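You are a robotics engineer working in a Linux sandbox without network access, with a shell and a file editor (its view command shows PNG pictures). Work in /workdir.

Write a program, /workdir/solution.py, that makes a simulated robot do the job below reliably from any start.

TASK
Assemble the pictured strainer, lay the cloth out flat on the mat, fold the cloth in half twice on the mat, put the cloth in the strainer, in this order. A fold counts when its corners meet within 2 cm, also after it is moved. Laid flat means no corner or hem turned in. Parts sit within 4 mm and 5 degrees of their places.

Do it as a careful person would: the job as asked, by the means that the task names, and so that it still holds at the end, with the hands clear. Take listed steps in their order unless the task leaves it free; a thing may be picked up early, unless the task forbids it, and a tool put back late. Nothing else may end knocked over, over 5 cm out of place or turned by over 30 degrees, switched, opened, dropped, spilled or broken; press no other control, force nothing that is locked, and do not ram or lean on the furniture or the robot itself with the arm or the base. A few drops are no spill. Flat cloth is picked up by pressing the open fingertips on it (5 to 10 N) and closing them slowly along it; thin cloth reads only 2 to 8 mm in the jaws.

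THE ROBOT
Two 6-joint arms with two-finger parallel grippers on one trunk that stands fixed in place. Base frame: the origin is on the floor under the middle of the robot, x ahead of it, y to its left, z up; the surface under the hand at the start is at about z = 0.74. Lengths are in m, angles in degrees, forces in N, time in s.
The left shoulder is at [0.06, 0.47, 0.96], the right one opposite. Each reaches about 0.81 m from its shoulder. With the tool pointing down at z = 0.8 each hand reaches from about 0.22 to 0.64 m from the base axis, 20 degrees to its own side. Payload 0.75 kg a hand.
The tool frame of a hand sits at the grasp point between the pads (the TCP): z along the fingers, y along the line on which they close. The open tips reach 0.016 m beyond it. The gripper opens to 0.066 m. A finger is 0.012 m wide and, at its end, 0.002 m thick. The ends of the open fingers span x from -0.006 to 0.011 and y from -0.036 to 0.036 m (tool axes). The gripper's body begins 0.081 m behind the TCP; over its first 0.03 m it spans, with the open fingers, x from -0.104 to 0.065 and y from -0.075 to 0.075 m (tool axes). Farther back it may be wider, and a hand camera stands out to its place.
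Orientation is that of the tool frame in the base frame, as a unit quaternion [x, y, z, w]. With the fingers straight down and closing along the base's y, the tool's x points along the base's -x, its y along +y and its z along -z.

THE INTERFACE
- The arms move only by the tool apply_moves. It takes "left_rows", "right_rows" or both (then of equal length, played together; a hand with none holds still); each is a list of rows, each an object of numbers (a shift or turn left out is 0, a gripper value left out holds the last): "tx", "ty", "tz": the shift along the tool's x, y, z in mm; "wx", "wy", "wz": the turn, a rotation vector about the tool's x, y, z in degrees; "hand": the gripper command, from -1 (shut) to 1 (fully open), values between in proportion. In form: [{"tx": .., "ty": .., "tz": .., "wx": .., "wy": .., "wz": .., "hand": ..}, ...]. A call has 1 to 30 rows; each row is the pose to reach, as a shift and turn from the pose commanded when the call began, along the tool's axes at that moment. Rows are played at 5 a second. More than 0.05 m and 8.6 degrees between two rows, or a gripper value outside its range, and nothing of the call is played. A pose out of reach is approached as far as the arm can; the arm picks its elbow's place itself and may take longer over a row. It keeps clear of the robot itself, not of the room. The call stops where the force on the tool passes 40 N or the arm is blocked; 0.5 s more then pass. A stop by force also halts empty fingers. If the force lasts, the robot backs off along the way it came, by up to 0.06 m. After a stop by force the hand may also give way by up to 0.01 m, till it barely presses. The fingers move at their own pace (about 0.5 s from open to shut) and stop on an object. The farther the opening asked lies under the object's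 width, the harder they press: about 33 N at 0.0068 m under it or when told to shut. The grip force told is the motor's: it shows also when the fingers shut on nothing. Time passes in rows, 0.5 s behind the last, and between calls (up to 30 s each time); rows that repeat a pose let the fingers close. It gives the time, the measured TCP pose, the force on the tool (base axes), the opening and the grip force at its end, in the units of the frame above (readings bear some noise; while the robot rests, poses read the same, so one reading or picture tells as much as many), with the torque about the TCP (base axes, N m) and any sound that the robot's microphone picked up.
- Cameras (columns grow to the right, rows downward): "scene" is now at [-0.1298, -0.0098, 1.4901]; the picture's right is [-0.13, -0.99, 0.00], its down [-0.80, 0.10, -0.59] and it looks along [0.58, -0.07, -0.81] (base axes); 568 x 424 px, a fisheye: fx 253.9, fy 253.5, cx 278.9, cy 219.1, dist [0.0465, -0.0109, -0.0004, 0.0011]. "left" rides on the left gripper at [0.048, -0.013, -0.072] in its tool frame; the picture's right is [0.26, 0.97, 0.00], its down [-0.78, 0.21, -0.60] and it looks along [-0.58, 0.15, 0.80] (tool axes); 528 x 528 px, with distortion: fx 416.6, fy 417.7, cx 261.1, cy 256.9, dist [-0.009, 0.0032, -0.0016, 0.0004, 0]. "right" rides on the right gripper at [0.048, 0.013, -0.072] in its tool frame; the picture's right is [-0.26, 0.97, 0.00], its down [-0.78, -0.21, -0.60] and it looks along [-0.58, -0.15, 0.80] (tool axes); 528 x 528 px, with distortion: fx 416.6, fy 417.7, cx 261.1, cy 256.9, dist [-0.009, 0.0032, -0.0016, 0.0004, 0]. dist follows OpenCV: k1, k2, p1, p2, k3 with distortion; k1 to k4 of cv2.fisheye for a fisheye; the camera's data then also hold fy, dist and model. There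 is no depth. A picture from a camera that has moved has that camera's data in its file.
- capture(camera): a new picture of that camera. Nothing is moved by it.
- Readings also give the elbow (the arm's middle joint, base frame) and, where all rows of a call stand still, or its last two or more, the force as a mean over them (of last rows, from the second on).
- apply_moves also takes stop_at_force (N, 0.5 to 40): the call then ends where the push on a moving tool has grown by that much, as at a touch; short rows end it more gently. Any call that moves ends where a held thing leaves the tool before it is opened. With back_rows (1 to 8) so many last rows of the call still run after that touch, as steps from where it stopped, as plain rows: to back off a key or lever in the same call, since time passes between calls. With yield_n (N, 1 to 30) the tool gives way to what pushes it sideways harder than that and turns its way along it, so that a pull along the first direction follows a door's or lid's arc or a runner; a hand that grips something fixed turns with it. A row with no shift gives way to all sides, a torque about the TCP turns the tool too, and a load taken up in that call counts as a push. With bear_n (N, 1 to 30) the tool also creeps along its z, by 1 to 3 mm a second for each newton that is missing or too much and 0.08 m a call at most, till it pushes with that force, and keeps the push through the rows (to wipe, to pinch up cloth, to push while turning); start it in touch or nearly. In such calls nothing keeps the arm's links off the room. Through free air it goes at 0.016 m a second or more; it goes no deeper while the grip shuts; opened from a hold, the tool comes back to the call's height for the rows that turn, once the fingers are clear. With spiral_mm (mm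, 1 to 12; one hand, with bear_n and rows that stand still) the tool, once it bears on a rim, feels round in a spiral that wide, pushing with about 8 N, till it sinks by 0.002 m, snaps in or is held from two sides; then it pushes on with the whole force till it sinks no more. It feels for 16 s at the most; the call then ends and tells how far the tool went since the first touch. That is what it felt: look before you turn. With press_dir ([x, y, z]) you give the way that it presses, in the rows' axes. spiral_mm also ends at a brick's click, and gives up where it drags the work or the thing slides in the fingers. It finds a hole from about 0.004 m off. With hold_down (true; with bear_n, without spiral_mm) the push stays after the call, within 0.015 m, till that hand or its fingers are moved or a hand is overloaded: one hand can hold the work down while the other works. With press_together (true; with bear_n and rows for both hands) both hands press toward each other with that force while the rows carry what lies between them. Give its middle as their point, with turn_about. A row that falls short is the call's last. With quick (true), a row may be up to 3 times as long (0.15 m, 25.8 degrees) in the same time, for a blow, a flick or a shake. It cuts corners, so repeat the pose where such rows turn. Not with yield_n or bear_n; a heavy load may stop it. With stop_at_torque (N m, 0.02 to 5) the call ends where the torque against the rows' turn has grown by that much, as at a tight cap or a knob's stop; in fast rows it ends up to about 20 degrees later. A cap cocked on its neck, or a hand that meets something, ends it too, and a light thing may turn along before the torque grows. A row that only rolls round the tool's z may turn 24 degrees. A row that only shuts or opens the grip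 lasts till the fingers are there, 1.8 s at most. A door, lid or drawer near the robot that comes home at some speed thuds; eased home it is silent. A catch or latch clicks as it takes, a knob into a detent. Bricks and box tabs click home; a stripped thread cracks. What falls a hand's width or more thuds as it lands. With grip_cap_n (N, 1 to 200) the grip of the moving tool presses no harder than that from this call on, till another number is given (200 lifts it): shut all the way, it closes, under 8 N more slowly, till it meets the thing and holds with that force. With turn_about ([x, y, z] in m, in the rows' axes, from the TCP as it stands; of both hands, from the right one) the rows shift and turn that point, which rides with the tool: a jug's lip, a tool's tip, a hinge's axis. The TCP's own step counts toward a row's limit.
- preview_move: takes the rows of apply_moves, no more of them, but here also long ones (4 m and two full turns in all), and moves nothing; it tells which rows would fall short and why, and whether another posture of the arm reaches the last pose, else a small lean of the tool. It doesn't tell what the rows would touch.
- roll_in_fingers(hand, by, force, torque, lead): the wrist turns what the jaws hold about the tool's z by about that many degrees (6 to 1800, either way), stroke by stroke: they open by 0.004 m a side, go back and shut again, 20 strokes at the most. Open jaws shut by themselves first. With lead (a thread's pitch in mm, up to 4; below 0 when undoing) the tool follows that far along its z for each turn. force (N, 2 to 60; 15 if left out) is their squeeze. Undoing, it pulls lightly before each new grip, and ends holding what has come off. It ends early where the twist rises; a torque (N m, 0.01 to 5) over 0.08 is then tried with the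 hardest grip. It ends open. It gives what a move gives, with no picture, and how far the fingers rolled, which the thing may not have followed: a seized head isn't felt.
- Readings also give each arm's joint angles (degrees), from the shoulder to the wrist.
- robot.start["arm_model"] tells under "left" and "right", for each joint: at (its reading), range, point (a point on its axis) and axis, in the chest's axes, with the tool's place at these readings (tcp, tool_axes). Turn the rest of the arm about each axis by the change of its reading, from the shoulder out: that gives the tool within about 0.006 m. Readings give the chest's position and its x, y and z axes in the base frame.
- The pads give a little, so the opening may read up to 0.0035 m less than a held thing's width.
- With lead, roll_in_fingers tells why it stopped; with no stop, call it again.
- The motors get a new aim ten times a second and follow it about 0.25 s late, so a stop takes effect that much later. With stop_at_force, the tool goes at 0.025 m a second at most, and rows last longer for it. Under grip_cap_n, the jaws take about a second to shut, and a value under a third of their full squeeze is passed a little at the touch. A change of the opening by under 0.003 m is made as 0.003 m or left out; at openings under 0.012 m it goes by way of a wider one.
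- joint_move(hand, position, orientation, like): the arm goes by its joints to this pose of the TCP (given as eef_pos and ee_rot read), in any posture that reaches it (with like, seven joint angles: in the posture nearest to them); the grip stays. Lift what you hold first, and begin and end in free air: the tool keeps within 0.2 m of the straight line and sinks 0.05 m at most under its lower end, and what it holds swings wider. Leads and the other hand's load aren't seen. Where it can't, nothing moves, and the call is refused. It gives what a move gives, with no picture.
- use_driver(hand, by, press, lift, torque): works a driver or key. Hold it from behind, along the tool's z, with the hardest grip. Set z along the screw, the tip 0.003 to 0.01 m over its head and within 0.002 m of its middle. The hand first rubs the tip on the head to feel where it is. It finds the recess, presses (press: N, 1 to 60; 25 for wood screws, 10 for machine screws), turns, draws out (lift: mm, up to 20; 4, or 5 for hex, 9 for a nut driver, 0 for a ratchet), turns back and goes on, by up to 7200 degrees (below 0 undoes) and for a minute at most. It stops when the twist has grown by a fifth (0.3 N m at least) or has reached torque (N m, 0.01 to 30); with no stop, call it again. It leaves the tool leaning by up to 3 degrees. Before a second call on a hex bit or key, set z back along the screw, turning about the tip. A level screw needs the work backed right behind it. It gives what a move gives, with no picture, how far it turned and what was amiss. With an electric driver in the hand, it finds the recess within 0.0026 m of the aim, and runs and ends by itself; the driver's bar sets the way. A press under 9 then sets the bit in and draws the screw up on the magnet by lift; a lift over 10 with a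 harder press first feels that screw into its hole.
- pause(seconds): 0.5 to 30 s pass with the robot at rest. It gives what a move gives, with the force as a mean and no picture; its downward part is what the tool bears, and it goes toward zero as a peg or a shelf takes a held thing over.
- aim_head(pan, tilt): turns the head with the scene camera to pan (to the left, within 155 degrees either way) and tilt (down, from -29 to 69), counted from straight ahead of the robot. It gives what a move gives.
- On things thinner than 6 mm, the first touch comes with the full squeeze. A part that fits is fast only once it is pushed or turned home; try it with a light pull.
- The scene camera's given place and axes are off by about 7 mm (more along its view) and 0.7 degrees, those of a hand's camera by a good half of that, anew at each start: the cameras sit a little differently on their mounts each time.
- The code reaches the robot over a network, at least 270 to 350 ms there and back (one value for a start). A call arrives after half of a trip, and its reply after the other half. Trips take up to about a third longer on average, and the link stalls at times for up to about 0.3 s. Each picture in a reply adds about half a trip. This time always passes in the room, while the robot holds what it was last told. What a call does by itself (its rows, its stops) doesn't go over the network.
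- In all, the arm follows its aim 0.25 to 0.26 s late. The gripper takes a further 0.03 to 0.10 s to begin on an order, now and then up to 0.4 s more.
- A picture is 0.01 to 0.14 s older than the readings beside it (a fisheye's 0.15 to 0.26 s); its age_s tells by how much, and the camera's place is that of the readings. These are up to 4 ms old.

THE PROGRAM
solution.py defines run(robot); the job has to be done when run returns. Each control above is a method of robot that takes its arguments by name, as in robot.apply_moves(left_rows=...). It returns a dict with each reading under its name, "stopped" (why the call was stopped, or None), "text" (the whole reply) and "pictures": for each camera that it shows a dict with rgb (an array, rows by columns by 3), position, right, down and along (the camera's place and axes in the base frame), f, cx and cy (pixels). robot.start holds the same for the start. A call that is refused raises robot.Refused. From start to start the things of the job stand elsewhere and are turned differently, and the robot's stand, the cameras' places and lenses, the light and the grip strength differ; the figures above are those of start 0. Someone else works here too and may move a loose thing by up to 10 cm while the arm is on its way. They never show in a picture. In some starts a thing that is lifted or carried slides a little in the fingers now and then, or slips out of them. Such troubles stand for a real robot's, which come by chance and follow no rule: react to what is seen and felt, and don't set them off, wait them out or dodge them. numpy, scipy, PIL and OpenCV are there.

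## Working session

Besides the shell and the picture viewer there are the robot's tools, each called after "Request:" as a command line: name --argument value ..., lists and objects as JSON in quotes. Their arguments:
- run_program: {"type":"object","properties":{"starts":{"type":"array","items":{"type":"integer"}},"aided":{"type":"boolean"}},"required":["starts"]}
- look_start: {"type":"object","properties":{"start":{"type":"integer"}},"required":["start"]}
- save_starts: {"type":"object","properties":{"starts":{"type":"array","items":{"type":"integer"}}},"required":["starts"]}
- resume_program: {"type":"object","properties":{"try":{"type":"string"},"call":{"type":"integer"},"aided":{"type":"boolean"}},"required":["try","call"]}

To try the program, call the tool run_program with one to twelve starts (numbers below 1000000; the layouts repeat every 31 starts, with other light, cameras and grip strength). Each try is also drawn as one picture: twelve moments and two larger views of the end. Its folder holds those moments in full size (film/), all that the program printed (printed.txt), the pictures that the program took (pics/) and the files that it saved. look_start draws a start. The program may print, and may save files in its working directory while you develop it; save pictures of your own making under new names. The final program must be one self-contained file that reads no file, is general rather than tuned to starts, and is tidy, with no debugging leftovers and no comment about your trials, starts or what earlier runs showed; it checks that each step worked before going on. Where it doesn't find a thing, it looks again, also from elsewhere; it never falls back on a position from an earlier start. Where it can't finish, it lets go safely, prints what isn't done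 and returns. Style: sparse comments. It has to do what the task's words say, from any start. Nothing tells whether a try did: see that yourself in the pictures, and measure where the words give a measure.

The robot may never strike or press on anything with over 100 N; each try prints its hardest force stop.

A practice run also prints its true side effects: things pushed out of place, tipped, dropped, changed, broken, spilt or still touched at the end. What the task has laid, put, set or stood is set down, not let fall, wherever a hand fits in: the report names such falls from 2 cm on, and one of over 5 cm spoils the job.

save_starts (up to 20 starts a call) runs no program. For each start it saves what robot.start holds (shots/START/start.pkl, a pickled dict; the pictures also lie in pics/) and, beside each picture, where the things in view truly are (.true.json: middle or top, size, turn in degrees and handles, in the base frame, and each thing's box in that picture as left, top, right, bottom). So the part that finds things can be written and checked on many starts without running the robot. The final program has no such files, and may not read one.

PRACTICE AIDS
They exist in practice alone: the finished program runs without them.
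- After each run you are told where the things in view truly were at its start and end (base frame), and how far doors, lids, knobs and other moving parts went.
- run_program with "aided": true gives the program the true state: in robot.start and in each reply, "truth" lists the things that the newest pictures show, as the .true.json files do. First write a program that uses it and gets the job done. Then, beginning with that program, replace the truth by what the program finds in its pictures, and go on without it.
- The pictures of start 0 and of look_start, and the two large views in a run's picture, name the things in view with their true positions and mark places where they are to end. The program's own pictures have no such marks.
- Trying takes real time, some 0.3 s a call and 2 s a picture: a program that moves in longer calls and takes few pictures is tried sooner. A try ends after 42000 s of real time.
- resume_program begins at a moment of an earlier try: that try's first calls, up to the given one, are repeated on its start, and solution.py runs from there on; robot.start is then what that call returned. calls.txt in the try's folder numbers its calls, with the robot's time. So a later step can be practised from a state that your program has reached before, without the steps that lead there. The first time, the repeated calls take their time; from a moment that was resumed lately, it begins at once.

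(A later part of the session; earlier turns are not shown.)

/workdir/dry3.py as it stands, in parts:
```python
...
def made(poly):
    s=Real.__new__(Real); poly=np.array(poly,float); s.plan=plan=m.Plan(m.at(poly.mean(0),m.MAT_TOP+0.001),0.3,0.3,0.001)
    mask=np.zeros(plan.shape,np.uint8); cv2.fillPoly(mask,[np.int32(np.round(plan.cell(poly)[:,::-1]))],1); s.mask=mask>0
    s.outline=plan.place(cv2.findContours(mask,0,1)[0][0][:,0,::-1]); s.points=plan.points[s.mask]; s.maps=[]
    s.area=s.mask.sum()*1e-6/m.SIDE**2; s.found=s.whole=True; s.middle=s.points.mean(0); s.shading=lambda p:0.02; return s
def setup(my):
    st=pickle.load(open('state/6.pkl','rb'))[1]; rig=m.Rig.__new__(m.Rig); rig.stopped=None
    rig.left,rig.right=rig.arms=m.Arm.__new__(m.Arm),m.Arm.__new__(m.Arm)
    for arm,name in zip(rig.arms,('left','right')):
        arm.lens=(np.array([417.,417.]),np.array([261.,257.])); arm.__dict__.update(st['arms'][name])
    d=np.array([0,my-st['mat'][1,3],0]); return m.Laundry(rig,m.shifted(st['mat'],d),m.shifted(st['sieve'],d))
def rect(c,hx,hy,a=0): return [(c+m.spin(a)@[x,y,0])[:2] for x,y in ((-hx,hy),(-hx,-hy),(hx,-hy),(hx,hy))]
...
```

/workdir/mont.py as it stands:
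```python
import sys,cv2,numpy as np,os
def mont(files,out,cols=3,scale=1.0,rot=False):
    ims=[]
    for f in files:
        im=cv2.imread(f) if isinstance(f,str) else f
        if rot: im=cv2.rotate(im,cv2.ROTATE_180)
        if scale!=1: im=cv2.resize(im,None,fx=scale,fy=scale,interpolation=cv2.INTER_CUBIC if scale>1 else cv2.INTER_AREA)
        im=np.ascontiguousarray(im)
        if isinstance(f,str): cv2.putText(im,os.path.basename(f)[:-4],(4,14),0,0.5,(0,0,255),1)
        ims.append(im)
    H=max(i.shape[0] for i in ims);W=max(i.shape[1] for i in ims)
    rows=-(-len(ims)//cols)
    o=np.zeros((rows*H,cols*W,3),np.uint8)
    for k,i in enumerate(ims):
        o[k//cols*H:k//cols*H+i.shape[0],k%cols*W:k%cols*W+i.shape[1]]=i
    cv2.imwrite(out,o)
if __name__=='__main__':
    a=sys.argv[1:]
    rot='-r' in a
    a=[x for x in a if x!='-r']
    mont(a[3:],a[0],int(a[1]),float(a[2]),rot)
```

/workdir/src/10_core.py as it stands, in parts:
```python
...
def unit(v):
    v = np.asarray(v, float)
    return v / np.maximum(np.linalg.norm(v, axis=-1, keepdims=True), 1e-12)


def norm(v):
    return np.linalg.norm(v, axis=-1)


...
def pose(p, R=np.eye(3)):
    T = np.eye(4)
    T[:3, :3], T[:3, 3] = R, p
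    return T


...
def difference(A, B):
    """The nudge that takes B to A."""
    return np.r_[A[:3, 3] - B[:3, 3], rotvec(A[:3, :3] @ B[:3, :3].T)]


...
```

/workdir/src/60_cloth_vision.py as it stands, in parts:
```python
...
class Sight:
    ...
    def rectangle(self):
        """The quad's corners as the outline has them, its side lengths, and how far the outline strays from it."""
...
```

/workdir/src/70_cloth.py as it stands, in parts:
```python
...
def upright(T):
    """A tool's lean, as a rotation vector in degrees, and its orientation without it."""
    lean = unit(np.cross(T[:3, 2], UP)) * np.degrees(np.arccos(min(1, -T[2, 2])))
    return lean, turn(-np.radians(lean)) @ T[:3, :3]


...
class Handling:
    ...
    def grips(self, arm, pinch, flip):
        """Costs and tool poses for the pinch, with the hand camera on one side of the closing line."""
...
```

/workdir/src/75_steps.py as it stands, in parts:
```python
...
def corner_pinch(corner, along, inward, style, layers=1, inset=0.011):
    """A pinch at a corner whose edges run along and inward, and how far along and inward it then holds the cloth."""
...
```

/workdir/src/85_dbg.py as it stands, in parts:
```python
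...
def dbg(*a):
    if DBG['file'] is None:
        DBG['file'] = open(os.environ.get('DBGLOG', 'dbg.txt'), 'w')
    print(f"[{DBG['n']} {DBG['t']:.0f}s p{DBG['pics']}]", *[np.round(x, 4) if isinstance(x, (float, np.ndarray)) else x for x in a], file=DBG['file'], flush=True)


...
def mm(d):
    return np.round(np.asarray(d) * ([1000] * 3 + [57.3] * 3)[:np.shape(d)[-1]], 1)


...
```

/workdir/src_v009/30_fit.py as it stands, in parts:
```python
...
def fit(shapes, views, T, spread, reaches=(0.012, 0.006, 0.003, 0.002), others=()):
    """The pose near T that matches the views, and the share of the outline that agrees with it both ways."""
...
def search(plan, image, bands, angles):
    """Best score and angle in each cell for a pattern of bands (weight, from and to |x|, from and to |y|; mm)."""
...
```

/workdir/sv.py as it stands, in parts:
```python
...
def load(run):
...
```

```bash
cd /workdir && cat > t7.py <<'EOF'
import dry3, numpy as np, itertools
m=dry3.m
for my in (-0.05,0,0.05,0.1):
    w=dry3.setup(my); p=w.place
    s=dry3.made(dry3.rect(p,.135,.135,2))
    nl,nr,fr,fl=s.rectangle()[0]
    print('my',my,'far',fl,fr)
    for style in (0,3,4,5):
        out=[]
        for arm,far,near in zip(w.rig.arms,(fl,fr),(nl,nr)):
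            pinch,inset,depth=m.corner_pinch(far,m.unit(fr-fl)*arm.side,m.unit(near-far),style)
            for flip in (90,-90):
                g=w.grips(arm,pinch,flip)
                out.append((arm.name[0],flip,len(g),[ (round(c,1),int(m.norm(m.upright(T)[0]))) for c,T in sorted(g,key=lambda x:x[0])[:1]]))
        print(' style',style,out)
EOF
python3 t7.py
```

```text
my -0.05 far [0.5658 0.1202 0.745 ] [ 0.5763 -0.1497  0.745 ]
 style 0 [('l', 90, 5, [(np.float64(1.3), 18)]), ('l', -90, 4, [(np.float64(2.0), 18)]), ('r', 90, 5, [(np.float64(1.6), 12)]), ('r', -90, 6, [(np.float64(1.1), 12)])]
 style 3 [('l', 90, 7, [(np.float64(0.7), 6)]), ('l', -90, 6, [(np.float64(1.4), 6)]), ('r', 90, 6, [(np.float64(1.3), 6)]), ('r', -90, 6, [(np.float64(0.8), 6)])]
 style 4 [('l', 90, 0, []), ('l', -90, 0, []), ('r', 90, 5, [(np.float64(1.2), 11)]), ('r', -90, 4, [(np.float64(1.5), 11)])]
 style 5 [('l', 90, 6, [(np.float64(1.1), 11)]), ('l', -90, 5, [(np.float64(1.8), 11)]), ('r', 90, 6, [(np.float64(1.5), 6)]), ('r', -90, 7, [(np.float64(1.2), 18)])]
my 0 far [0.5658 0.1402 0.745 ] [ 0.5763 -0.1297  0.745 ]
 style 0 [('l', 90, 6, [(np.float64(1.0), 12)]), ('l', -90, 5, [(np.float64(1.7), 12)]), ('r', 90, 4, [(np.float64(1.9), 18)]), ('r', -90, 4, [(np.float64(1.4), 18)])]
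 style 3 [('l', 90, 7, [(np.float64(0.7), 6)]), ('l', -90, 6, [(np.float64(1.4), 6)]), ('r', 90, 4, [(np.float64(1.6), 11)]), ('r', -90, 4, [(np.float64(1.1), 11)])]
 style 4 [('l', 90, 0, []), ('l', -90, 0, []), ('r', 90, 0, []), ('r', -90, 0, [])]
 style 5 [('l', 90, 7, [(np.float64(1.1), 11)]), ('l', -90, 6, [(np.float64(1.5), 6)]), ('r', 90, 4, [(np.float64(1.8), 11)]), ('r', -90, 4, [(np.float64(1.2), 18)])]
my 0.05 far [0.5658 0.1602 0.745 ] [ 0.5763 -0.1097  0.745 ]
 style 0 [('l', 90, 7, [(np.float64(0.8), 7)]), ('l', -90, 6, [(np.float64(1.3), 7)]), ('r', 90, 0, []), ('r', -90, 0, [])]
 style 3 [('l', 90, 8, [(np.float64(0.5), 0)]), ('l', -90, 7, [(np.float64(1.0), 0)]), ('r', 90, 0, []), ('r', -90, 0, [])]
 style 4 [('l', 90, 7, [(np.float64(1.0), 6)]), ('l', -90, 7, [(np.float64(0.8), 0)]), ('r', 90, 0, []), ('r', -90, 0, [])]
 style 5 [('l', 90, 7, [(np.float64(1.1), 11)]), ('l', -90, 6, [(np.float64(1.5), 6)]), ('r', 90, 0, []), ('r', -90, 0, [])]
my 0.1 far [0.5658 0.2102 0.745 ] [ 0.5763 -0.0597  0.745 ]
 style 0 [('l', 90, 9, [(np.float64(0.5), 4)]), ('l', -90, 8, [(np.float64(1.0), 4)]), ('r', 90, 0, []), ('r', -90, 0, [])]
 style 3 [('l', 90, 10, [(np.float64(0.5), 0)]), ('l', -90, 9, [(np.float64(1.0), 0)]), ('r', 90, 0, []), ('r', -90, 0, [])]
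 style 4 [('l', 90, 11, [(np.float64(0.9), 6)]), ('l', -90, 10, [(np.float64(0.9), 0)]), ('r', 90, 0, []), ('r', -90, 0, [])]
 style 5 [('l', 90, 9, [(np.float64(1.0), 12)]), ('l', -90, 8, [(np.float64(1.2), 0)]), ('r', 90, 0, []), ('r', -90, 0, [])]
```

```bash
cd /workdir && for s in 0 1 2 3 4 5 6 7 8 9 10 11; do echo "== $s"; grep -E "grasp \[0|gripped|FAILED|STOPPED" runs/009_start$s/dbg.txt | awk '/ grasp \[0/{printf "%s ", $0; next}{print}' | sed -E 's/\[[0-9]+ ([0-9]+s) p[0-9]+\]/\1/g; s/ +/ /g' | cut -c1-150 | head -7; done
```

```text
== 0
114s gripped 0.0151 32.6 [-0.3 0.4 -1.1 -0.1 0.4 -0.2]
159s gripped 0.0151 32.9 [-0.1 0.8 0.1 0.3 0.1 -0.3]
203s gripped 0.0213 33.0 [ 0. 1.6 0.4 -0. 0. 0.4]
204s FAILED the right arm does not reach its way Traceback (most recent call last):
== 1
106s gripped 0.0152 32.7 [-0.8 -0.2 0.3 -0.1 0.1 -0.2]
108s STOPPED stopped in row 3 (right hand): the held thing left the tool; the commanded pose is now the measured one
151s gripped 0.0152 33.2 [-1.2 0.5 -1. 0. 0.2 0.3]
198s gripped 0.0148 32.4 [-0.7 1.1 -1.6 0.1 -0.1 -0.1]
246s gripped 0.0152 33.1 [ 0.8 -0.5 0.3 -0.1 -0.1 0.2]
314s gripped 0.0067 33.0 [-0.6 0.3 -0.2 0. -0.1 0.1]
346s gripped 0.0063 33.1 [-0.1 -1.3 -1.4 -0.3 0. -0.1]
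== 2
110s gripped 0.0148 33.1 [ 1.2 -0.4 -0.9 -0.1 -0.2 0.1]
186s gripped 0.0148 33.1 [-0.7 0.3 -0.2 -0.1 0.2 0.2]
264s gripped 0.0151 32.8 [-0. 0.3 -1.4 0.1 -0. 0. ]
318s gripped 0.0065 33.1 [-0.3 0.4 -0. 0.1 0. 0. ]
353s gripped 0.0065 33.1 [-0.2 -1.1 -1. -0.2 0.2 -0.1]
500s STOPPED stopped in row 2 (left hand): the held thing left the tool; the commanded pose is now the measured one
== 3
118s gripped 0.015 33.2 [-0.7 -0.7 -1.9 -0. 0.3 0. ]
194s gripped 0.0149 33.6 [ 1.5 0.1 -1.3 -0. -0.3 0.3]
240s gripped 0.0151 32.7 [ 1.2 -0.6 -0.5 -0. -0. -0.1]
329s gripped 0.0064 32.9 [-1.3 -0.7 -0.6 0.1 0.1 -0.1]
364s gripped 0.0064 33.1 [-1.3 -1.9 -1.3 -0.4 0.4 -0.3]
== 4
112s gripped 0.015 31.9 [ 0.4 -0.3 -0.9 -0. -0.2 -0.1]
154s gripped 0.015 31.8 [ 0.5 -0.1 0.3 0. -0. 0.2]
199s gripped 0.015 32.0 [ 0.4 -0.5 1. -0.1 0.1 0.2]
254s gripped 0.0067 32.2 [-1.3 0.2 -1.3 -0. 0.1 -0.1]
290s gripped 0.0064 31.6 [ 0.8 0.4 0.5 0.1 -0.2 -0.1]
526s STOPPED stopped in row 4 (left hand): the held thing left the tool; the commanded pose is now the measured one
554s FAILED 'NoneType' object is not subscriptable Traceback (most recent call last):
== 5
118s gripped 0.0154 25.2 [ 0. -0.9 -0.4 -0.2 0.1 0.1]
165s gripped 0.015 25.3 [ 0.6 -0.7 -1. -0.2 0.1 -0.3]
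213s gripped 0.0189 25.2 [-0.9 -0.5 -1.1 0. 0.2 -0.2]
214s FAILED the right arm does not reach its way Traceback (most recent call last):
== 6
115s gripped 0.0151 24.8 [-0.8 0.4 -0.7 -0. 0.2 0.1]
170s gripped 0.0151 25.1 [ 0.6 -0.9 -0.3 -0.1 -0.2 -0.3]
234s gripped 0.0152 24.8 [ 0.3 0.4 0.3 -0.1 -0.2 -0. ]
288s gripped 0.0066 24.3 [ 0. -0.1 -0.4 0.1 -0.1 -0.3]
320s gripped 0.0066 25.1 [ 1.2 0.4 0.3 0. -0.3 -0.2]
553s STOPPED stopped in row 7 (right hand): the arm was blocked (hand on something outside); the commanded pose is now the measured one
579s STOPPED stopped in row 13 (right hand): the force on the tool passed its limit at 47 N (the readings are from after the stop); the commanded pose
== 7
112s gripped 0.0151 23.0 [-0.4 0.2 -0.1 -0.1 0.2 0.3]
155s gripped 0.0151 22.7 [-0.6 -0.1 0.1 -0. -0.3 0.2]
198s gripped 0.0152 22.8 [-0.2 -0.5 0.2 0. -0.1 0. ]
262s gripped 0.0065 23.4 [ 0.2 0. -0.9 0.2 -0.1 0.4]
294s gripped 0.0066 22.6 [ 1. 0.4 1.7 -0.1 -0. 0.1]
471s STOPPED stopped in row 2 (left hand): the arm was blocked (arm near the other arm); the commanded pose is now the measured one
492s STOPPED stopped in row 21 (left hand): the force on the tool passed its limit at 48 N (the readings are from after the stop); the commanded pose 
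== 8
118s gripped 0.0151 33.7 [-1. 0.6 -0.5 0. 0.4 -0.3]
161s gripped 0.0149 33.2 [-1. -0.3 -1.3 -0.1 0.3 0.1]
209s gripped 0.0151 33.6 [-0. 1.1 -1.9 0.2 -0. 0.2]
262s gripped 0.0067 33.2 [-1.4 0. -1.7 0. 0.1 0.2]
292s STOPPED stopped in row 1 (right hand): the force on the tool passed its limit at 43 N (the readings are from after the stop); the commanded pose 
293s gripped 0.0 23.3 [ 3.7 6. 20.1 1.6 -0.7 -0.1]
318s gripped 0.0065 32.8 [ 0.7 -0.3 -0.2 -0.3 -0.3 0. ]
== 9
112s gripped 0.015 30.1 [-0.4 1.1 -0.6 0.2 0.1 0.1]
160s gripped 0.015 30.4 [-0.8 0.6 -0.6 0.1 0.1 0.2]
203s gripped 0.015 29.6 [-0.1 -0.8 -0.8 -0.1 0.2 -0. ]
247s gripped 0.015 30.1 [ 1.2 1.3 -0.4 -0. -0.4 0. ]
298s gripped 0.0066 29.1 [ 0.2 -0.1 0. -0.1 -0.1 -0. ]
325s gripped 0.0066 30.1 [-0.7 0.2 0.1 0.4 0.2 0.1]
374s gripped 0.0066 29.8 [-1.7 -0.5 -1. -0.2 0.1 -0.1]
== 10
114s gripped 0.015 25.1 [ 0.7 -0.6 -0.8 0. -0.1 0. ]
205s gripped 0.015 24.9 [-0.7 0.4 -0.7 0. 0.2 0.2]
252s gripped 0.015 25.1 [-0.2 0.3 -1. 0.1 0.2 -0.2]
313s gripped 0.0066 25.2 [ 0.1 1. -0.8 -0.3 0.2 0.1]
348s gripped 0.0066 24.7 [ 1.4 0.3 -0.9 -0. -0. 0.1]
393s gripped 0.0066 24.9 [-0.5 0.2 -0.6 0.1 0.1 -0.2]
523s gripped 0.0066 25.2 [-0.2 0.2 -0.3 0.1 0.1 -0.4]
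== 11
116s gripped 0.0156 33.0 [-0.8 0.4 -1.4 0.1 -0. 0.2]
162s gripped 0.015 32.9 [-0.2 0.4 -0.9 0.2 0.1 0.1]
203s gripped 0.015 33.0 [ 0.6 0.4 -0.4 0.1 -0.2 0. ]
296s gripped 0.0065 33.3 [-0.2 0.8 -0.2 -0.1 0. 0.1]
323s gripped 0.0065 32.6 [ 0. 0. 0.2 0. -0.1 -0.1]
370s gripped 0.0065 33.0 [-1.1 -0.4 -1.2 -0.1 0.2 0.1]
419s gripped 0.0065 32.7 [ 0.3 -0.5 -0.9 -0.2 0.2 -0.2]
```

```bash
cd /workdir && python3 - <<'EOF'
import re,numpy as np
for s in range(12):
    out=[]
    for l in open(f'runs/009_start{s}/dbg.txt'):
        m=re.search(r'\] grasp \[(.*?)\] \[(.*?)\] ([\d.]+)',l)
        if m:
            p=np.array(m[1].split(),float); z=np.array(m[2].split(),float)
            out.append(f"({p[0]:.2f},{p[1]:.2f}) r{np.degrees(np.arcsin(z[0])):.0f} p{np.degrees(np.arcsin(z[1])):.0f}")
    print(s,' | '.join(out))
EOF
grep -E "eased|inspect|held|gripped|STOP|sieve|carried" runs/009_start10/dbg.txt | sed -E 's/ +/ /g' | awk '{t=$2; sub("s","",t); if (t+0>340) print}' | cut -c1-130 | head -70
```

```text
0 (0.58,-0.40) r0 p0 | (0.66,-0.17) r23 p14 | (0.76,-0.44) r40 p-2
1 (0.56,-0.25) r0 p0 | (0.56,-0.25) r-4 p0 | (0.63,-0.25) r8 p1 | (0.71,-0.32) r28 p1
2 (0.57,-0.30) r0 p0 | (0.61,-0.27) r0 p0 | (0.69,-0.23) r24 p11
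3 (0.56,-0.36) r-8 p-0 | (0.61,-0.38) r0 p0 | (0.70,-0.37) r16 p6
4 (0.54,-0.31) r-12 p-0 | (0.59,-0.29) r0 p0 | (0.70,-0.36) r19 p5
5 (0.55,-0.37) r-4 p-0 | (0.32,-0.38) r0 p0 | (0.32,-0.38) r0 p0
6 (0.57,-0.37) r-8 p-0 | (0.61,-0.38) r0 p0 | (0.69,-0.32) r16 p6
7 (0.55,-0.44) r0 p0 | (0.60,-0.37) r0 p0 | (0.65,-0.29) r6 p11
8 (0.55,-0.40) r-8 p-0 | (0.60,-0.37) r0 p0 | (0.67,-0.37) r8 p1
9 (0.56,-0.37) r-16 p0 | (0.34,-0.32) r0 p0 | (0.61,-0.34) r0 p0 | (0.69,-0.30) r16 p6
10 (0.55,-0.38) r-8 p-0 | (0.63,-0.40) r0 p0 | (0.71,-0.41) r20 p5
11 (0.55,-0.35) r-12 p0 | (0.60,-0.26) r0 p0 | (0.67,-0.31) r12 p-1
[198 341s p45] sieve again 1.0 [-0.3 -0.7 -0. 0. -0. 0. ]
[204 348s p45] gripped 0.0066 24.7 [ 1.4 0.3 -0.9 -0. -0. 0.1]
[210 361s p47] held 0.7253 [ 1.3 0.3 -3.1 0.5 1.1 0.3]
[213 366s p47] eased 0 [-1.1 -1.2 11.9 -0.2 0. -0.2]
[214 368s p47] eased 0 [-0.3 -0.7 8.8 -0.2 -0.1 -0.1]
[215 370s p47] eased 0 [-1.9 -0.5 4. -0.2 0.2 0.1]
[216 372s p47] eased 0 [-0.7 -0.4 0.4 -0.3 0.1 0.1]
[217 374s p47] eased 0 [-0.5 -0.1 -0.6 -0. -0.1 -0.1]
[224 382s p49] inspect 0.7057 [ -0.9 -14.7 -0.2 -0. -0.1 -0.3] 0.0153
[227 386s p50] sieve again 1.0 [-0.5 0.3 0. -0. 0. -0.1]
[233 393s p50] gripped 0.0066 24.9 [-0.5 0.2 -0.6 0.1 0.1 -0.2]
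[239 400s p52] held 0.7325 [-1.2 -0.3 -2.6 0.1 1.5 0.1]
[243 406s p52] eased 0 [ 0.7 -0.6 12.6 0.1 -0.2 -0.5]
[244 408s p52] eased 0 [-0.1 -0.1 8.6 -0.1 0. -0.1]
[245 410s p52] eased 0 [ 0.6 0.2 8.1 0. -0.2 0.1]
[246 413s p52] eased 1 [ 1. -0.2 8.4 0.2 -0.4 -0.2]
[247 415s p52] eased 2 [ 1.6 -0.1 9. 0.3 -0.5 -0.2]
[248 417s p52] eased 3 [ 0.7 -0.8 8.7 0.3 -0.4 -0.5]
[254 422s p54] held 0.6359 [ 0.5 0.1 0.2 4.3 -0.1 -0.1]
[257 428s p54] eased 0 [-1.3 -1.3 13.7 -0.1 -0.1 -0.4]
[258 430s p54] eased 0 [-0. -1.2 12. -0.1 -0.3 -0.3]
[259 432s p54] eased 0 [-0. -1.2 10.5 -0.1 -0.2 -0.3]
[260 434s p54] eased 0 [-0.1 -0.8 8.9 -0.1 -0.2 -0.3]
[261 436s p54] eased 0 [-0.2 -0.4 7.4 0. -0.3 -0.3]
[262 438s p54] eased 0 [ 0.4 -0.5 6.9 0.1 -0.4 -0.4]
[263 440s p54] eased 1 [ 0.7 -0.4 6. 0. -0.4 -0.3]
[264 442s p54] eased 2 [ 0.2 -0.3 5.6 0.2 -0.5 -0.3]
[265 444s p54] eased 3 [ 0.4 -0.9 4.9 0.2 -0.4 -0.5]
[271 450s p56] held 0.6522 [ 0.2 1.4 0.9 2.9 -0.2 0. ]
[276 457s p56] eased 0 [ 0.8 0.4 13.6 -0. -0.1 -0.1]
[277 459s p56] eased 0 [-0.5 -0.1 11.7 -0.1 -0.1 -0. ]
[278 461s p56] eased 0 [-0.4 -0.6 8.9 -0.1 0.1 -0.1]
[279 463s p56] eased 0 [ 0.2 -0.5 7.1 -0.1 -0.2 -0.2]
[280 465s p56] eased 0 [ 0.4 0.2 5.9 0.1 -0.2 -0.3]
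[281 468s p56] eased 0 [ 0.5 -0. 5.9 0.1 -0.3 -0.3]
[282 470s p56] eased 1 [ 0.6 0.4 5.8 0.1 -0.3 -0.1]
[283 472s p56] eased 2 [ 0.8 0.3 5.8 0.1 -0.3 -0.2]
[284 474s p56] eased 3 [ 0.3 0. 5.7 0. -0.3 -0.3]
[290 479s p58] held 0.618 [-0.1 1.5 -0.5 2.9 0.2 0.1]
[295 487s p58] eased 0 [ 0.1 0. 13.9 -0.1 -0.2 0. ]
[296 489s p58] eased 0 [-0. 0.7 12.3 0. -0.2 0.2]
[297 491s p58] eased 0 [-0.4 0.3 10.4 -0. -0.1 0.2]
[298 493s p58] eased 0 [-0.7 0.2 8.8 -0.1 -0.2 0.1]
[299 495s p58] eased 0 [-0.3 0. 7.2 -0. -0.2 0.1]
[300 497s p58] eased 0 [-0.6 -0.3 5.1 -0. -0. 0. ]
[301 499s p58] eased 0 [ 0.2 -0.1 3.4 0.1 -0.2 -0.1]
[302 501s p58] eased 0 [-0.2 -0.6 1.5 -0.1 -0.1 0.1]
[303 503s p58] eased 0 [ 0.5 0.3 0.3 -0.1 -0.2 0.2]
[310 511s p60] inspect 0.7273 [ 0.7 -15.3 -0.2 0. -0.1 -0.1] 0.0155
[313 515s p61] sieve again 1.0 [-0.6 0.7 0. -0. 0. -0. ]
[319 523s p61] gripped 0.0066 25.2 [-0.2 0.2 -0.3 0.1 0.1 -0.4]
[325 530s p63] held 0.7296 [-1. -1.7 -7.4 -0.2 1.8 -0.3]
[328 535s p63] eased 0 [-2. 0.7 10.5 0.1 0.2 0.1]
[329 537s p63] eased 0 [-1.6 -0.5 6.3 0. 0. -0.2]
[330 539s p63] eased 0 [-0.7 -0.2 4.5 0. -0.2 -0.1]
[331 542s p63] eased 0 [-0.4 -0.1 4. 0. -0.2 -0.1]
[332 544s p63] eased 1 [-0. 0.1 4.7 0.3 -0.6 -0.2]
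[333 546s p63] eased 2 [ 0.7 0.6 4.9 0.2 -0.6 -0.2]
[334 548s p63] eased 3 [ 0.1 0.1 4.7 0.2 -0.5 -0.5]
[340 553s p65] held 0.6557 [ 0.5 0.7 1.1 2.6 -0.6 0.1]
[343 558s p65] eased 0 [ 0.3 -1. 13.3 -0.1 -0.2 -0.1]
[344 561s p65] eased 0 [-0.1 -1.6 10.9 -0. -0.2 -0.2]
[345 563s p65] eased 0 [ 0.3 -0.6 8.4 -0.1 -0.2 -0.1]
[346 565s p65] eased 0 [ 0.3 -0.5 6.6 -0.1 -0.3 -0.1]
[347 567s p65] eased 0 [ 0.4 -0.1 5.1 0. -0.3 -0.1]
[348 569s p65] eased 0 [ 0.8 -0.1 4.9 0.1 -0.4 -0.2]
[349 571s p65] eased 1 [ 1.1 -0.2 5.2 0.2 -0.4 -0.2]
[350 573s p65] eased 2 [ 1. -0.2 5.3 0.2 -0.5 -0.2]
[351 575s p65] eased 3 [-0.4 -0.4 4.8 0.2 -0.2 -0.3]
[357 581s p67] held 0.6429 [-0.1 1.6 0.1 2.5 0.4 0.2]
```

```bash
cd /workdir && python3 - <<'EOF'
import pickle,numpy as np
st,calls,notes=pickle.load(open('runs/009_start10/log.pkl','rb'))
last={}
n=0
for c in calls:
    if isinstance(c[2],str): continue
    n+=1
    r=c[2]
    if n in (204,209,210,213,215,217,218,219,220,221,224,233,239,245,248,254,265,303,304,305,306,310) :
        T={}
        for t in r.get('truth') or []: T.setdefault(t['name'],[]).append(t)
        out=[]
        for name in ('strainer','stoneware dish','bearer rail'):
            for t in T.get(name,[]):
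                out.append((name[:4],t.get('centre'),t.get('yaw'),{k:v for k,v in t.items() if k in('tilt','lean','up')}))
        print(n,c[0],r['right_width'],out)
print([t for t in r['truth'] if t['name']=='strainer'])
EOF
grep -E "side dish" runs/009_start10/dbg.txt | sed -E 's/ +/ /g' | cut -c1-130 | head -30
```

```text
204 apply_moves 0.0066 [('stra', [0.389, 0.003, 0.762], -90.0, {'tilt': 0}), ('ston', [0.398, -0.375, 0.765], -90.0, {'tilt': 0}), ('bear', [0.323, -0.374, 0.791], -90.0, {'tilt': 0}), ('bear', [0.398, -0.374, 0.791], -90.0, {'tilt': 0}), ('bear', [0.473, -0.374, 0.791], 90.0, {'tilt': 0})]
209 apply_moves 0.0066 [('stra', [0.398, -0.375, 0.845], -90.0, {'tilt': 2}), ('ston', [0.398, -0.375, 0.765], -90.0, {'tilt': 0}), ('bear', [0.323, -0.374, 0.791], -90.0, {'tilt': 0}), ('bear', [0.398, -0.374, 0.791], -90.0, {'tilt': 0}), ('bear', [0.473, -0.374, 0.791], 90.0, {'tilt': 0})]
[62 122s p24] side dish 2 0.2297 [-0.5 -0.6 0. 0. -0. 0. ]
[79 147s p26] side dish 2 0.2297 [-0.3 -0.5 0. -0. -0. 0.1]
[93 170s p28] side dish 2 0.2162 [-0.3 -1.1 0. 0. -0. 0. ]
[109 192s p30] side dish 2 0.4778 [-0. -0.7 0. 0. -0. 0.1]
[123 213s p33] side dish 2 0.3684 [ 0.5 0.9 0. -0. -0. -0.2]
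[139 237s p35] side dish 2 0.5155 [ 0.1 -0.5 0. -0. -0. 0. ]
[156 261s p38] side dish 2 0.4184 [-0.6 0.6 -0. 0. -0. -0. ]
[173 287s p40] side dish 2 0.52 [ 0.3 -0.1 0. 0. -0. 0.2]
[210 361s p47] side dish 2 0.3191 [-0.2 1. 0. 0. -0. -0.5]
[224 382s p49] side dish 2 0.2917 [ 0.4 14.7 -0. 0. -0. 0.1]
[239 400s p52] side dish 2 0.2247 [ -0.3 -12.8 0. 0. -0. 0.1]
[254 422s p54] side dish 2 0.2184 [ -0.2 -14.6 0. 0. -0. -0.2]
[271 450s p56] side dish 2 0.2273 [ 0. -14.3 0. 0. -0. 0.1]
[290 479s p58] side dish 2 0.2658 [ -0.1 -15.5 0. 0. -0. -0. ]
[310 511s p60] side dish 2 0.2593 [-0.3 15.8 0. 0. 0. 0.2]
[325 530s p63] side dish 2 0.2159 [ -0.7 -16. -0. 0. 0. 0.1]
[340 553s p65] side dish 2 0.2283 [ 0.4 -13.6 0. -0. -0. -0.3]
[357 581s p67] side dish 2 0.3083 [ 0.3 -16.1 0. 0. 0. -0.3]
[374 608s p69] side dish 2 0.3402 [-0.3 -0.3 0. 0. 0. 0. ]
[389 631s p71] side dish 2 0.27 [ 0.1 15.4 0. -0. 0. 0.3]
[401 647s p74] side dish 2 0.2857 [ 0.1 -15.7 0. 0. -0. -0. ]
[416 669s p76] side dish 2 0.2692 [ 0.1 13.7 -0. 0. -0. -0.2]
[428 685s p79] side dish 2 0.2529 [ -0.1 -10.7 0. -0. -0. -0. ]
[444 709s p81] side dish 2 0.2245 [ 0.1 -2.7 0. -0. -0. -0.2]
[460 734s p83] side dish 2 0.2979 [ 0.1 -2.4 0. 0. -0. 0. ]
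[479 764s p85] side dish 2 0.3265 [-0. 0.1 0. 0. -0. 0.1]
[499 797s p87] side dish 2 0.2477 [-0.8 15.6 0. -0. 0. 0.4]
[512 814s p90] side dish 2 0.2982 [-0.1 -0.7 0. 0. 0. -0.1]
[528 839s p92] side dish 2 0.2574 [-0. 13.8 0. -0. 0. 0.4]
[541 856s p95] side dish 2 0.2727 [ 0.3 -12.9 -0. 0. 0. -0.4]Traceback (most recent call last):
  File "<stdin>", line 16, in <module>
KeyError: 'right_width'
```

```bash
cd /workdir && cat sv.py pv.py && sed -n 1,60p cv1.py && cat geo.py | head -40
```

```text
"""Offline access to the Sights of a run: sights(run) -> list of (pic index, views, centre, true corners)"""
import replay,pickle,numpy as np,cv2,sys,os
from pv import pics
m=replay.module()
def load(run):
    start,calls,notes=pickle.load(open(f'/workdir/runs/{run}/log.pkl','rb'))
    P=pics(run); metas=[(c,p) for call in calls if not isinstance(call[2],str) for c,p in call[2]['pictures'].items()]
    N={k['index']:k for t,n,k in notes if t=='view'}
    def raw(i):
        p=dict(metas[i-1][1]); p['rgb']=cv2.imread(P[i-1])[...,::-1].copy(); return p
    cache=f'/workdir/runs/{run}/cal.pkl'
    for t,n,k in notes:
        if t=='cal': pickle.dump((k['mat'],k['cams'],k['true_mat']),open(cache,'wb'))
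    if not os.path.exists(cache):
        dbg=m.dbg; m.dbg=lambda *a:None; m.DBG['pics']=0
        rec=m.Recorder(replay.Fake('/workdir/runs/'+run)); rig=m.Rig(rec); mat=m.calibrate(rig); m.dbg=dbg
        pickle.dump((mat,{a.name:(a.balance,a.fingers) for a in rig.arms}|{'scene':(rig.scene_balance,None)},np.array(m.truth('mat')[0]['top']) if m.truth('mat') else None),open(cache,'wb'))
    mat,cams,true_mat=pickle.load(open(cache,'rb'))
    def get(i):
        v=m.View(raw(i),*cams[metas[i-1][0]]); v.T=N[i]['T']; v.index=i; v.name=metas[i-1][0]; return v
    out=[]
    for t,n,k in notes:
        if t=='sight':
            c=m.apply(mat,np.array(k['cloth'][0]['own_corners'])-true_mat) if k['cloth'] else None
            out.append((k['views'][-1] if k['views'] else 0,k['views'],k['centre'],c))
    return mat,get,out
def mosaic(views,plan):
    best=np.zeros(plan.shape); im=np.zeros(plan.shape+(3,),np.float32)
    for v in views:
        rgb,dark,seen=plan.map(v,v.rgb,v.dark); q=seen*(dark<0.5)*(v.eye[2]-plan.z)/m.norm(plan.points-v.eye)**2
        if not best.any(): q=q*10
        im[q>best]=rgb[q>best]; best=np.maximum(best,q)
    return np.ascontiguousarray(np.uint8(np.clip(im,0,255))[...,::-1])
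def draw(views,centre,c,label,half=0.22,extra=None):
    plan=m.Plan(m.at(centre,m.MAT_TOP),half,half,0.001); im=mosaic(views,plan)
    pt=lambda p:tuple(int(x) for x in np.round(plan.cell(p))[::-1])
    if extra: extra(im,pt)
    im=np.ascontiguousarray(im[::-1,::-1]); pt2=lambda p:tuple(plan.shape[0]-1-x for x in pt(p))
    if c is not None:
        for k,p in enumerate(c): cv2.circle(im,pt2(p),3,(255,0,0),-1); cv2.putText(im,str(k),tuple(np.add(pt2(p),4)),0,0.5,(255,0,0),2)
    cv2.putText(im,label,(4,20),0,0.7,(0,0,255),2); return im
if __name__=='__main__':
    from mont import mont
    ims=[]
    for spec in sys.argv[3:]:
        run,idx=spec.split(':'); mat,get,S=load(run)
        for k in (range(len(S)) if idx=='*' else map(int,idx.split(','))):
            if k<len(S):
                i,vs,centre,c=S[k]; ims.append(draw([get(j) for j in vs],centre if c is None else (c.max(0)+c.min(0))/2,c,f'{run[4:].replace("start","s")} #{k} p{i}'))
    mont(ims,'/workdir/v/a.png',int(sys.argv[1]),float(sys.argv[2]))
"""pv.py cols scale [-r] RUN:i,j,k-l ... -> v/a.png (pictures by their index in dbg.txt)"""
import sys,glob,os,cv2,numpy as np
from mont import mont
def pics(run):
    import pickle
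    n=sum(len(c[2]['pictures']) for c in pickle.load(open(f'/workdir/runs/{run}/log.pkl','rb'))[1] if not isinstance(c[2],str))
    return [f for f in sorted(glob.glob(f'/workdir/runs/{run}/pics/*.png'),key=lambda f:int(os.path.basename(f).split('_')[0])) if not os.path.basename(f).startswith('000_')][-n:]
if __name__=='__main__':
    a=sys.argv[1:]; rot='-r' in a; a=[x for x in a if x!='-r']; ims=[]
    for spec in a[2:]:
        run,idx=spec.split(':'); P=pics(run)
        for part in idx.split(','):
            lo,_,hi=part.partition('~')
            for i in range(int(lo),int(hi or lo)+1):
                if i>len(P): continue
                f=P[i-1 if i>0 else i]; im=cv2.imread(f)
                if rot and 'scene' not in f: im=cv2.rotate(im,cv2.ROTATE_180)
                if 'scene' in f: im=cv2.resize(im[70:290,150:414],None,fx=2,fy=2,interpolation=cv2.INTER_CUBIC)
                im=np.ascontiguousarray(im); cv2.putText(im,f'{run[4:].replace("start","s")} p{i}',(4,24),0,0.9,(0,0,255),2); ims.append(im)
    mont(ims,'/workdir/v/a.png',int(a[0]),float(a[1]))
"""cv1.py cols scale RUN:k,k|* ... : draws corners and hems found in logged sights"""
import sv,sys,cv2,numpy as np
from mont import mont
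m=sv.m; ims=[]
for spec in sys.argv[3:]:
    run,idx=spec.split(':'); mat,get,S=sv.load(run)
    for k in (range(len(S)) if idx=='*' else map(int,idx.split(','))):
        if k>=len(S): continue
        i,vs,centre,c=S[k]; views=[get(j) for j in vs]
        if not views: continue
        s=m.Sight(views,m.at(centre,centre[2]-0.001))
        cs=s.corners if s.found else []; hs=s.hems() if s.found else []
        def extra(im,pt):
            for p in s.outline: im[tuple(np.clip(pt(p)[::-1],0,im.shape[0]-1))]=(0,255,255)
            for n,x in enumerate(cs): cv2.circle(im,pt(x.place),9 if n==0 else 5,(0,0,255) if n==0 else (0,200,0),2)
            for h in hs[:1]: cv2.line(im,pt(h[1].place),pt(h[2].place),(255,0,255),2)
        err=lambda p:int(1000*m.norm(c[:,:2]-p[:2]).min()) if c is not None else -1
        r=s.rectangle() if s.found else None
        print(run,k,'area %.2f'%s.area,'whole',int(s.whole),'corners',[(round(x.doubt,1),int(x.angle),err(x.place)) for x in cs[:4]],'hems',[(round(h[0],1),err(h[1].place),err(h[2].place)) for h in hs[:2]], 'rect' if s.area>0.8 else '', (np.round(r[1]*1000).astype(int).tolist(),int(r[2]*1000),[err(p) for p in r[0]]) if s.area>0.8 else '')
        ims.append(sv.draw(views,s.middle,c,f'{run[4:].replace("start","s")} #{k}',extra=extra))
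mont(ims,'/workdir/v/a.png',int(sys.argv[1]),float(sys.argv[2]))
import numpy as np, cv2, pickle
from scipy.spatial.transform import Rotation as Rot
class Cam:
    def __init__(s,p):
        s.rgb=p['rgb']; s.p=np.array(p['position'],float)
        U,_,V=np.linalg.svd(np.array([p['right'],p['down'],p['along']],float).T); s.R=U@V
        s.f=np.array([p['f'],p.get('fy',p['f'])]); s.c=np.array([p['cx'],p['cy']]); s.d=np.array(p['dist']); s.fish=p['model']=='fisheye'
    def proj(s,P,p=None,R=None):
        p=s.p if p is None else p; R=s.R if R is None else R
        X=(np.asarray(P,float)-p)@R; d=s.d
        if s.fish:
            r=np.hypot(X[...,0],X[...,1])+1e-12; t=np.arctan2(r,X[...,2]); t2=t*t
            return X[...,:2]*(t*(1+t2*(d[0]+t2*(d[1]+t2*(d[2]+t2*d[3]))))/r)[...,None]*s.f+s.c
        z=np.maximum(X[...,2],1e-3); x=X[...,0]/z; y=X[...,1]/z; r2=np.minimum(x*x+y*y,2); k=1+r2*(d[0]+r2*(d[1]+r2*d[4]))
        return np.stack([x*k+2*d[2]*x*y+d[3]*(r2+2*x*x), y*k+d[2]*(r2+2*y*y)+2*d[3]*x*y],-1)*s.f+s.c
    def rays_c(s,uv):
        uv=np.asarray(uv,float).reshape(-1,1,2); K=np.array([[s.f[0],0,s.c[0]],[0,s.f[1],s.c[1]],[0,0,1]])
        n=(cv2.fisheye.undistortPoints(uv,K,s.d) if s.fish else cv2.undistortPoints(uv,K,s.d)).reshape(-1,2)
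        return np.c_[n,np.ones(len(n))]
    def hit(s,uv,z,p=None,R=None):
        p=s.p if p is None else p; R=s.R if R is None else R
        r=s.rays_c(uv)@R.T; return p+r*((z-p[2])/r[:,2])[:,None]
def rsquare(c,yaw,half,rad,z,n=25):
    pts=[]
    for k in range(4):
        a=np.radians(90*k); Rk=np.array([[np.cos(a),-np.sin(a)],[np.sin(a),np.cos(a)]])
        e=np.c_[np.full(n,half),np.linspace(-half+rad,half-rad,n)]
        t=np.linspace(0,np.pi/2,5)[1:-1]; arc=np.c_[half-rad+rad*np.cos(t),half-rad+rad*np.sin(t)]
        pts.append(np.r_[e,arc]@Rk.T)
    pts=np.concatenate(pts); a=np.radians(yaw)
    pts=pts@np.array([[np.cos(a),np.sin(a)],[-np.sin(a),np.cos(a)]])+c[:2]
    return np.c_[pts,np.full(len(pts),z)]
def load(d):
    st,log=pickle.load(open(d+'/log.pkl','rb')); out=[]; last=st; truth={}
    for tag,r in log:
        if 'time_s' in r: last=r
        for t in r.get('truth') or []: truth[t['name']]=t
        for c,p in r.get('pictures',{}).items(): out.append((tag,c,Cam(p),last))
    return st,out,truth
def draw(im,cam,P,col,**k):
```

```bash
cd /workdir && cat > t8.py <<'EOF'
import os; os.environ['DRAW']='/workdir/draw'
import shutil; shutil.rmtree('/workdir/draw',ignore_errors=True); os.makedirs('/workdir/draw')
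import sv,numpy as np,glob,cv2
from mont import mont
m=sv.m
mat,get,S=sv.load('009_start10')
d=m.pose([0.398+mat[0,3]-0.453,-0.375+mat[1,3]+0.05,0.74])
for idx in ((23,24),(48,49),(51,52)):
    V=[get(i) for i in idx]
    T,a=m.fit([m.DISH_RIM],V,d,m.ON_TABLE,(0.008,0.004,0.002),[(m.RAIL,d@s) for s in m.RAIL_SEATS]*(idx[0]>30))
    print(a,m.mm(m.difference(T,d)))
ims=[cv2.imread(f)[100:650,100:750] for f in sorted(glob.glob('draw/*.png'))]
mont(ims,'v/a.png',3,0.8)
EOF
python3 t8.py
```

```text
0.22972972972972974 [-0.7 -0.6  0.   0.  -0.   0.1]
0.29896907216494845 [ 0.4 16.  -0.   0.  -0.  -0.2]
0.2727272727272727 [-0.   0.4  0.   0.  -0.  -0.1]
```

View /workdir/v/a.png

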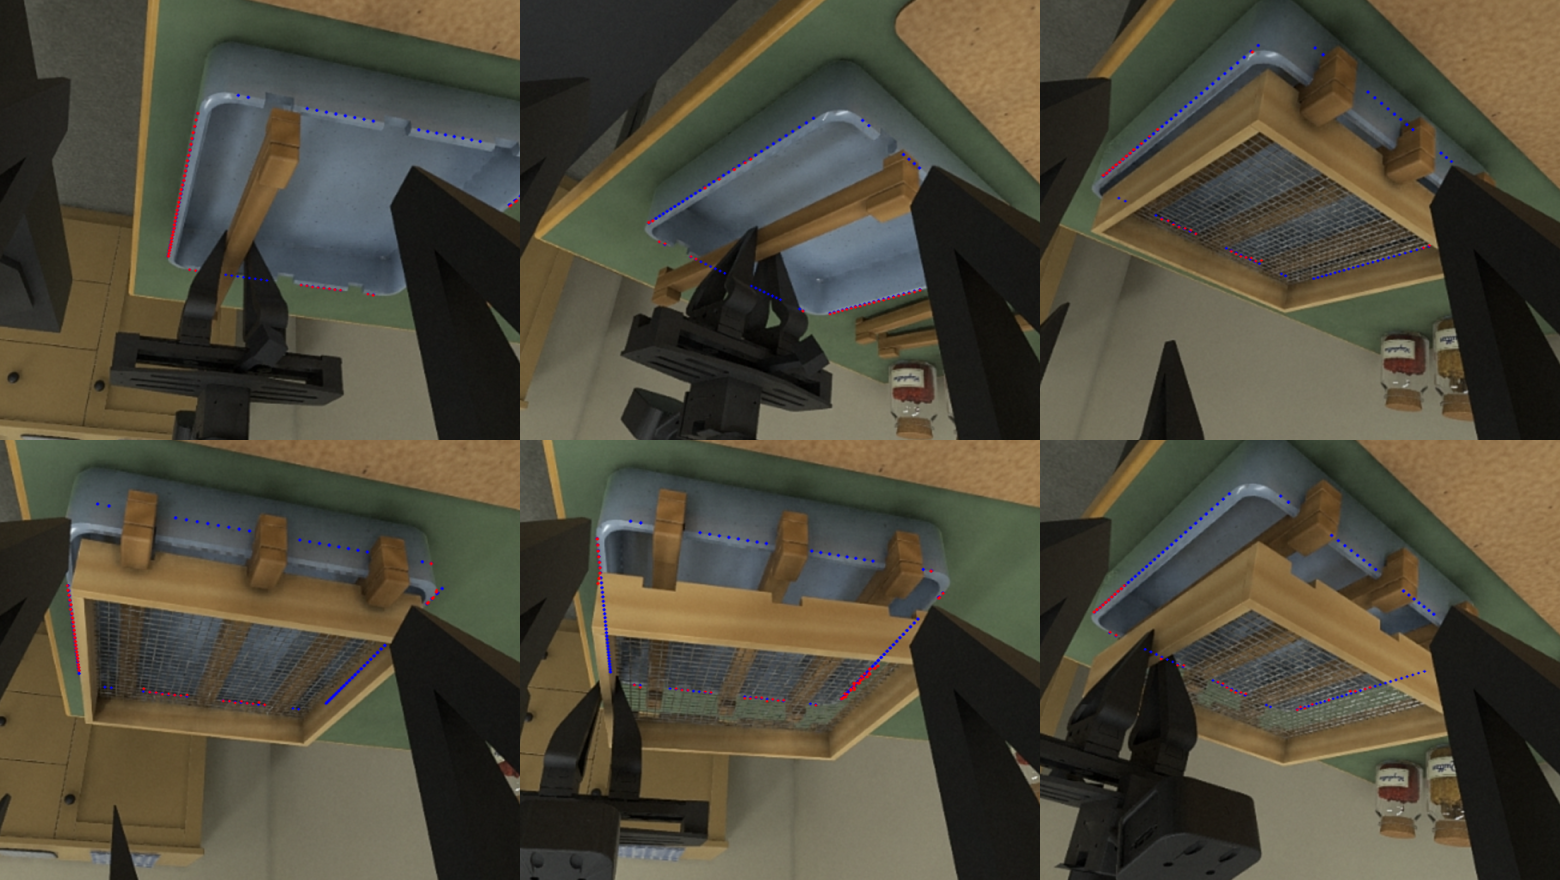

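```bash
cd /workdir && grep -vE "calib|errors" runs/009_start5/dbg.txt | sed -E 's/ +/ /g' | cut -c1-140 | head -60; python3 - <<'EOF'
import pickle,numpy as np
st,calls,notes=pickle.load(open('runs/009_start5/log.pkl','rb'))
n=0; prev=None
for c in calls:
    if isinstance(c[2],str): continue
    n+=1
    out=[(t['name'][:4],t.get('centre'),t.get('yaw'),t.get('tilt')) for t in c[2].get('truth') or [] if t['name'] in('stoneware dish','bearer rail') and t['centre'][0]<0.5]
    if out!=prev and c[0]=='capture' and n>50: print(n,out); prev=out
EOF
```

```text
 -0.3839 -0.2494 0.3486 -0.1614 0.1528 -1.0115 -0.5341 -0.451 1.0502 0.1919 -0.2961 -0.0775 -0.7146 0.277 0.3694 0.4491 -0.0526 -0.1139 -0.0
[44 88s p19] dish 0.8850501 1.0 [ 0.3978 -0.3806 0.74 ] -0.584 [{'name': 'stoneware dish', 'centre': [0.398, -0.375, 0.765], 'size': [0.24, 
[48 99s p21] rail 1.0 0.5225 [ 0.5541 -0.3678 0.74 ] 0.7964
[48 99s p21] rail 0.9999768 0.9901 [ 0.6348 -0.3948 0.74 ] -3.0711
[48 99s p21] rail 0.99880445 0.9774 [ 0.7093 -0.419 0.74 ] 5.7799
[48 99s p21] true rails [([0.554, -0.361, 0.757], -89.0), ([0.635, -0.387, 0.757], -93.0), ([0.71, -0.41, 0.757], 96.0)]
[51 110s p22] rail again 1.0 [ 0.2 -0.7 -0. 0. 0. 0. ]
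[51 110s p22] grasp [ 0.5548 -0.3686 0.7635] [-0.0697 -0.001 -0.9976] 0.0291
[56 116s p22] at grasp [-0.3 -1.2 -1. -0.1 0.2 0.2] 0.0291 0.0291
[57 118s p22] gripped 0.0154 25.2 [ 0. -0.9 -0.4 -0.2 0.1 0.1]
[63 127s p24] side dish 2 0.6623 [-0.5 0. -0. 0. -0. -0.1]
[63 127s p24] held 0.875 [ 1.4 -1.2 -0.7 -0.1 -0.4 0.3]
[65 131s p24] eased 0 [ 0.6 1. 11.1 0.3 0. 0. ]
[66 133s p24] eased 0 [ 0.3 -0. 7.4 -0.1 0.2 0. ]
[67 135s p24] eased 0 [ 0.6 0.4 4.1 -0.1 -0. -0.2]
[68 138s p24] eased 0 [ 1.2 0.9 2.2 0.1 -0.2 0.1]
[69 140s p24] eased 0 [ 1.5 0.8 2. 0.1 -0.4 -0.1]
[70 142s p24] eased 1 [ 1.5 1.1 1.9 0.2 0. -0.1]
[71 144s p24] eased 2 [ 1.2 0.7 1.9 0.3 -0.4 -0.2]
[78 152s p26] side dish 2 0.8523 [-0.3 0.3 0. 0. 0. 0.2]
[78 152s p26] inspect 0.9143 [ 1.5 1.5 3. -1.7 -2.5 0. ] 0.0077
[81 156s p27] rail again 1.0 [-1.3 0.7 1.3 0.1 3.8 -0.4]
[81 156s p27] grasp [ 0.3225 -0.3771 0.8018] [ 0. 0. -1.] 0.028
[86 163s p27] at grasp [ 0.4 -0.8 -1.1 0.1 0.2 -0.2] 0.0282 0.028
[87 165s p27] gripped 0.015 25.3 [ 0.6 -0.7 -1. -0.2 0.1 -0.3]
[93 172s p29] side dish 2 0.6842 [ 0.7 -1.1 -0. 0. -0. -0.2]
[93 172s p29] held 0.8448 [ 1.9 -2.6 -1.8 -0.2 -0.3 0.6]
[97 178s p29] eased 0 [-1.7 -0.9 11.2 -0.1 0.3 0. ]
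[98 181s p29] eased 0 [-1.8 -0.3 6.2 -0.1 0.1 0.2]
[99 183s p29] eased 0 [-0.1 -0.2 5.6 -0. -0.1 0.1]
[100 185s p29] eased 1 [ 0. -0.2 5.3 -0. -0.1 -0.2]
[101 187s p29] eased 2 [ 0.1 -0.1 4.2 0.1 -0.2 -0.2]
[102 189s p29] eased 0 [ 0.1 0.2 2.9 0.1 -0.1 -0.1]
[103 191s p29] eased 0 [ 0.4 0.1 1.5 0.1 -0.3 -0.3]
[104 193s p29] eased 0 [ 0.5 0.1 0.5 0.1 -0.4 -0.2]
[111 201s p31] side dish 2 0.8444 [-0.3 0.7 0. 0. 0. 0.2]
[111 201s p31] inspect 0.747 [-9. 2. 7.6 0.4 39.6 0.2] 0.0156
[114 205s p32] rail again 1.0 [-2. -4. -4.3 -0.8 7.6 -0.3]
[114 205s p32] grasp [ 0.3231 -0.3821 0.7957] [ 0. 0. -1.] 0.028
[119 212s p32] at grasp [ 0. -0.3 -0.3 0.1 -0. -0.5] 0.0282 0.028
[120 213s p32] gripped 0.0189 25.2 [-0.9 -0.5 -1.1 0. 0.2 -0.2]
[121 214s p32] FAILED the right arm does not reach its way Traceback (most recent call last):
 File "solution.py", line 1658, in run
 sieve = assemble(rig, mat)
 File "solution.py", line 1220, in assemble
 work.place_rail(seat)
 ~~~~~~~~~~~~~~~^^^^^^
 File "solution.py", line 1108, in place_rail
 self.lower_into([RAIL], held, seat, 0.034)
 ~~~~~~~~~~~~~~~^^^^^^^^^^^^^^^^^^^^^^^^^^^
 File "solution.py", line 1019, in lower_into
 if not rig.move(arm, shifted(self.dish @ seat, UP * hover) @ inverse(held), step=0.03) or arm.width < 0.003:
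 ~~~~~~~~^^^^^^^^^^^^^^^^^^^^^^^^^^^^^^^^^^^^^^^^^^^^^^^^^^^^^^^^^^^^^^^^^^^^^^^
 File "solution.py", line 474, in move
 return self.follow({arm: poses}, step, widths={arm: width}, forces={arm: force}, **options)
 ~~~~~~~~~~~^^^^^^^^^^^^^^^^^^^^^^^^^^^^^^^^^^^^^^^^^^^^^^^^^^^^^^^^^^^^^^^^^^^^^^^^^
 File "solution.py", line 471, in follow
 return self.play(self.lines(routes, step), **options)
 ~~~~~~~~~~^^^^^^^^^^^^^^
 File "solution.py", line 464, in lines
51 [('ston', [0.398, -0.375, 0.765], -90.0, 0)]
61 [('bear', [0.324, -0.374, 0.826], -90.0, 2), ('ston', [0.398, -0.375, 0.765], -90.0, 0)]
76 [('bear', [0.323, -0.372, 0.795], -90.0, 2), ('ston', [0.398, -0.375, 0.765], -90.0, 0)]
91 [('bear', [0.324, -0.374, 0.824], -89.0, 0), ('ston', [0.398, -0.375, 0.765], -90.0, 0)]
109 [('bear', [0.324, -0.373, 0.794], -90.0, 49), ('ston', [0.398, -0.375, 0.765], -90.0, 0)]
```

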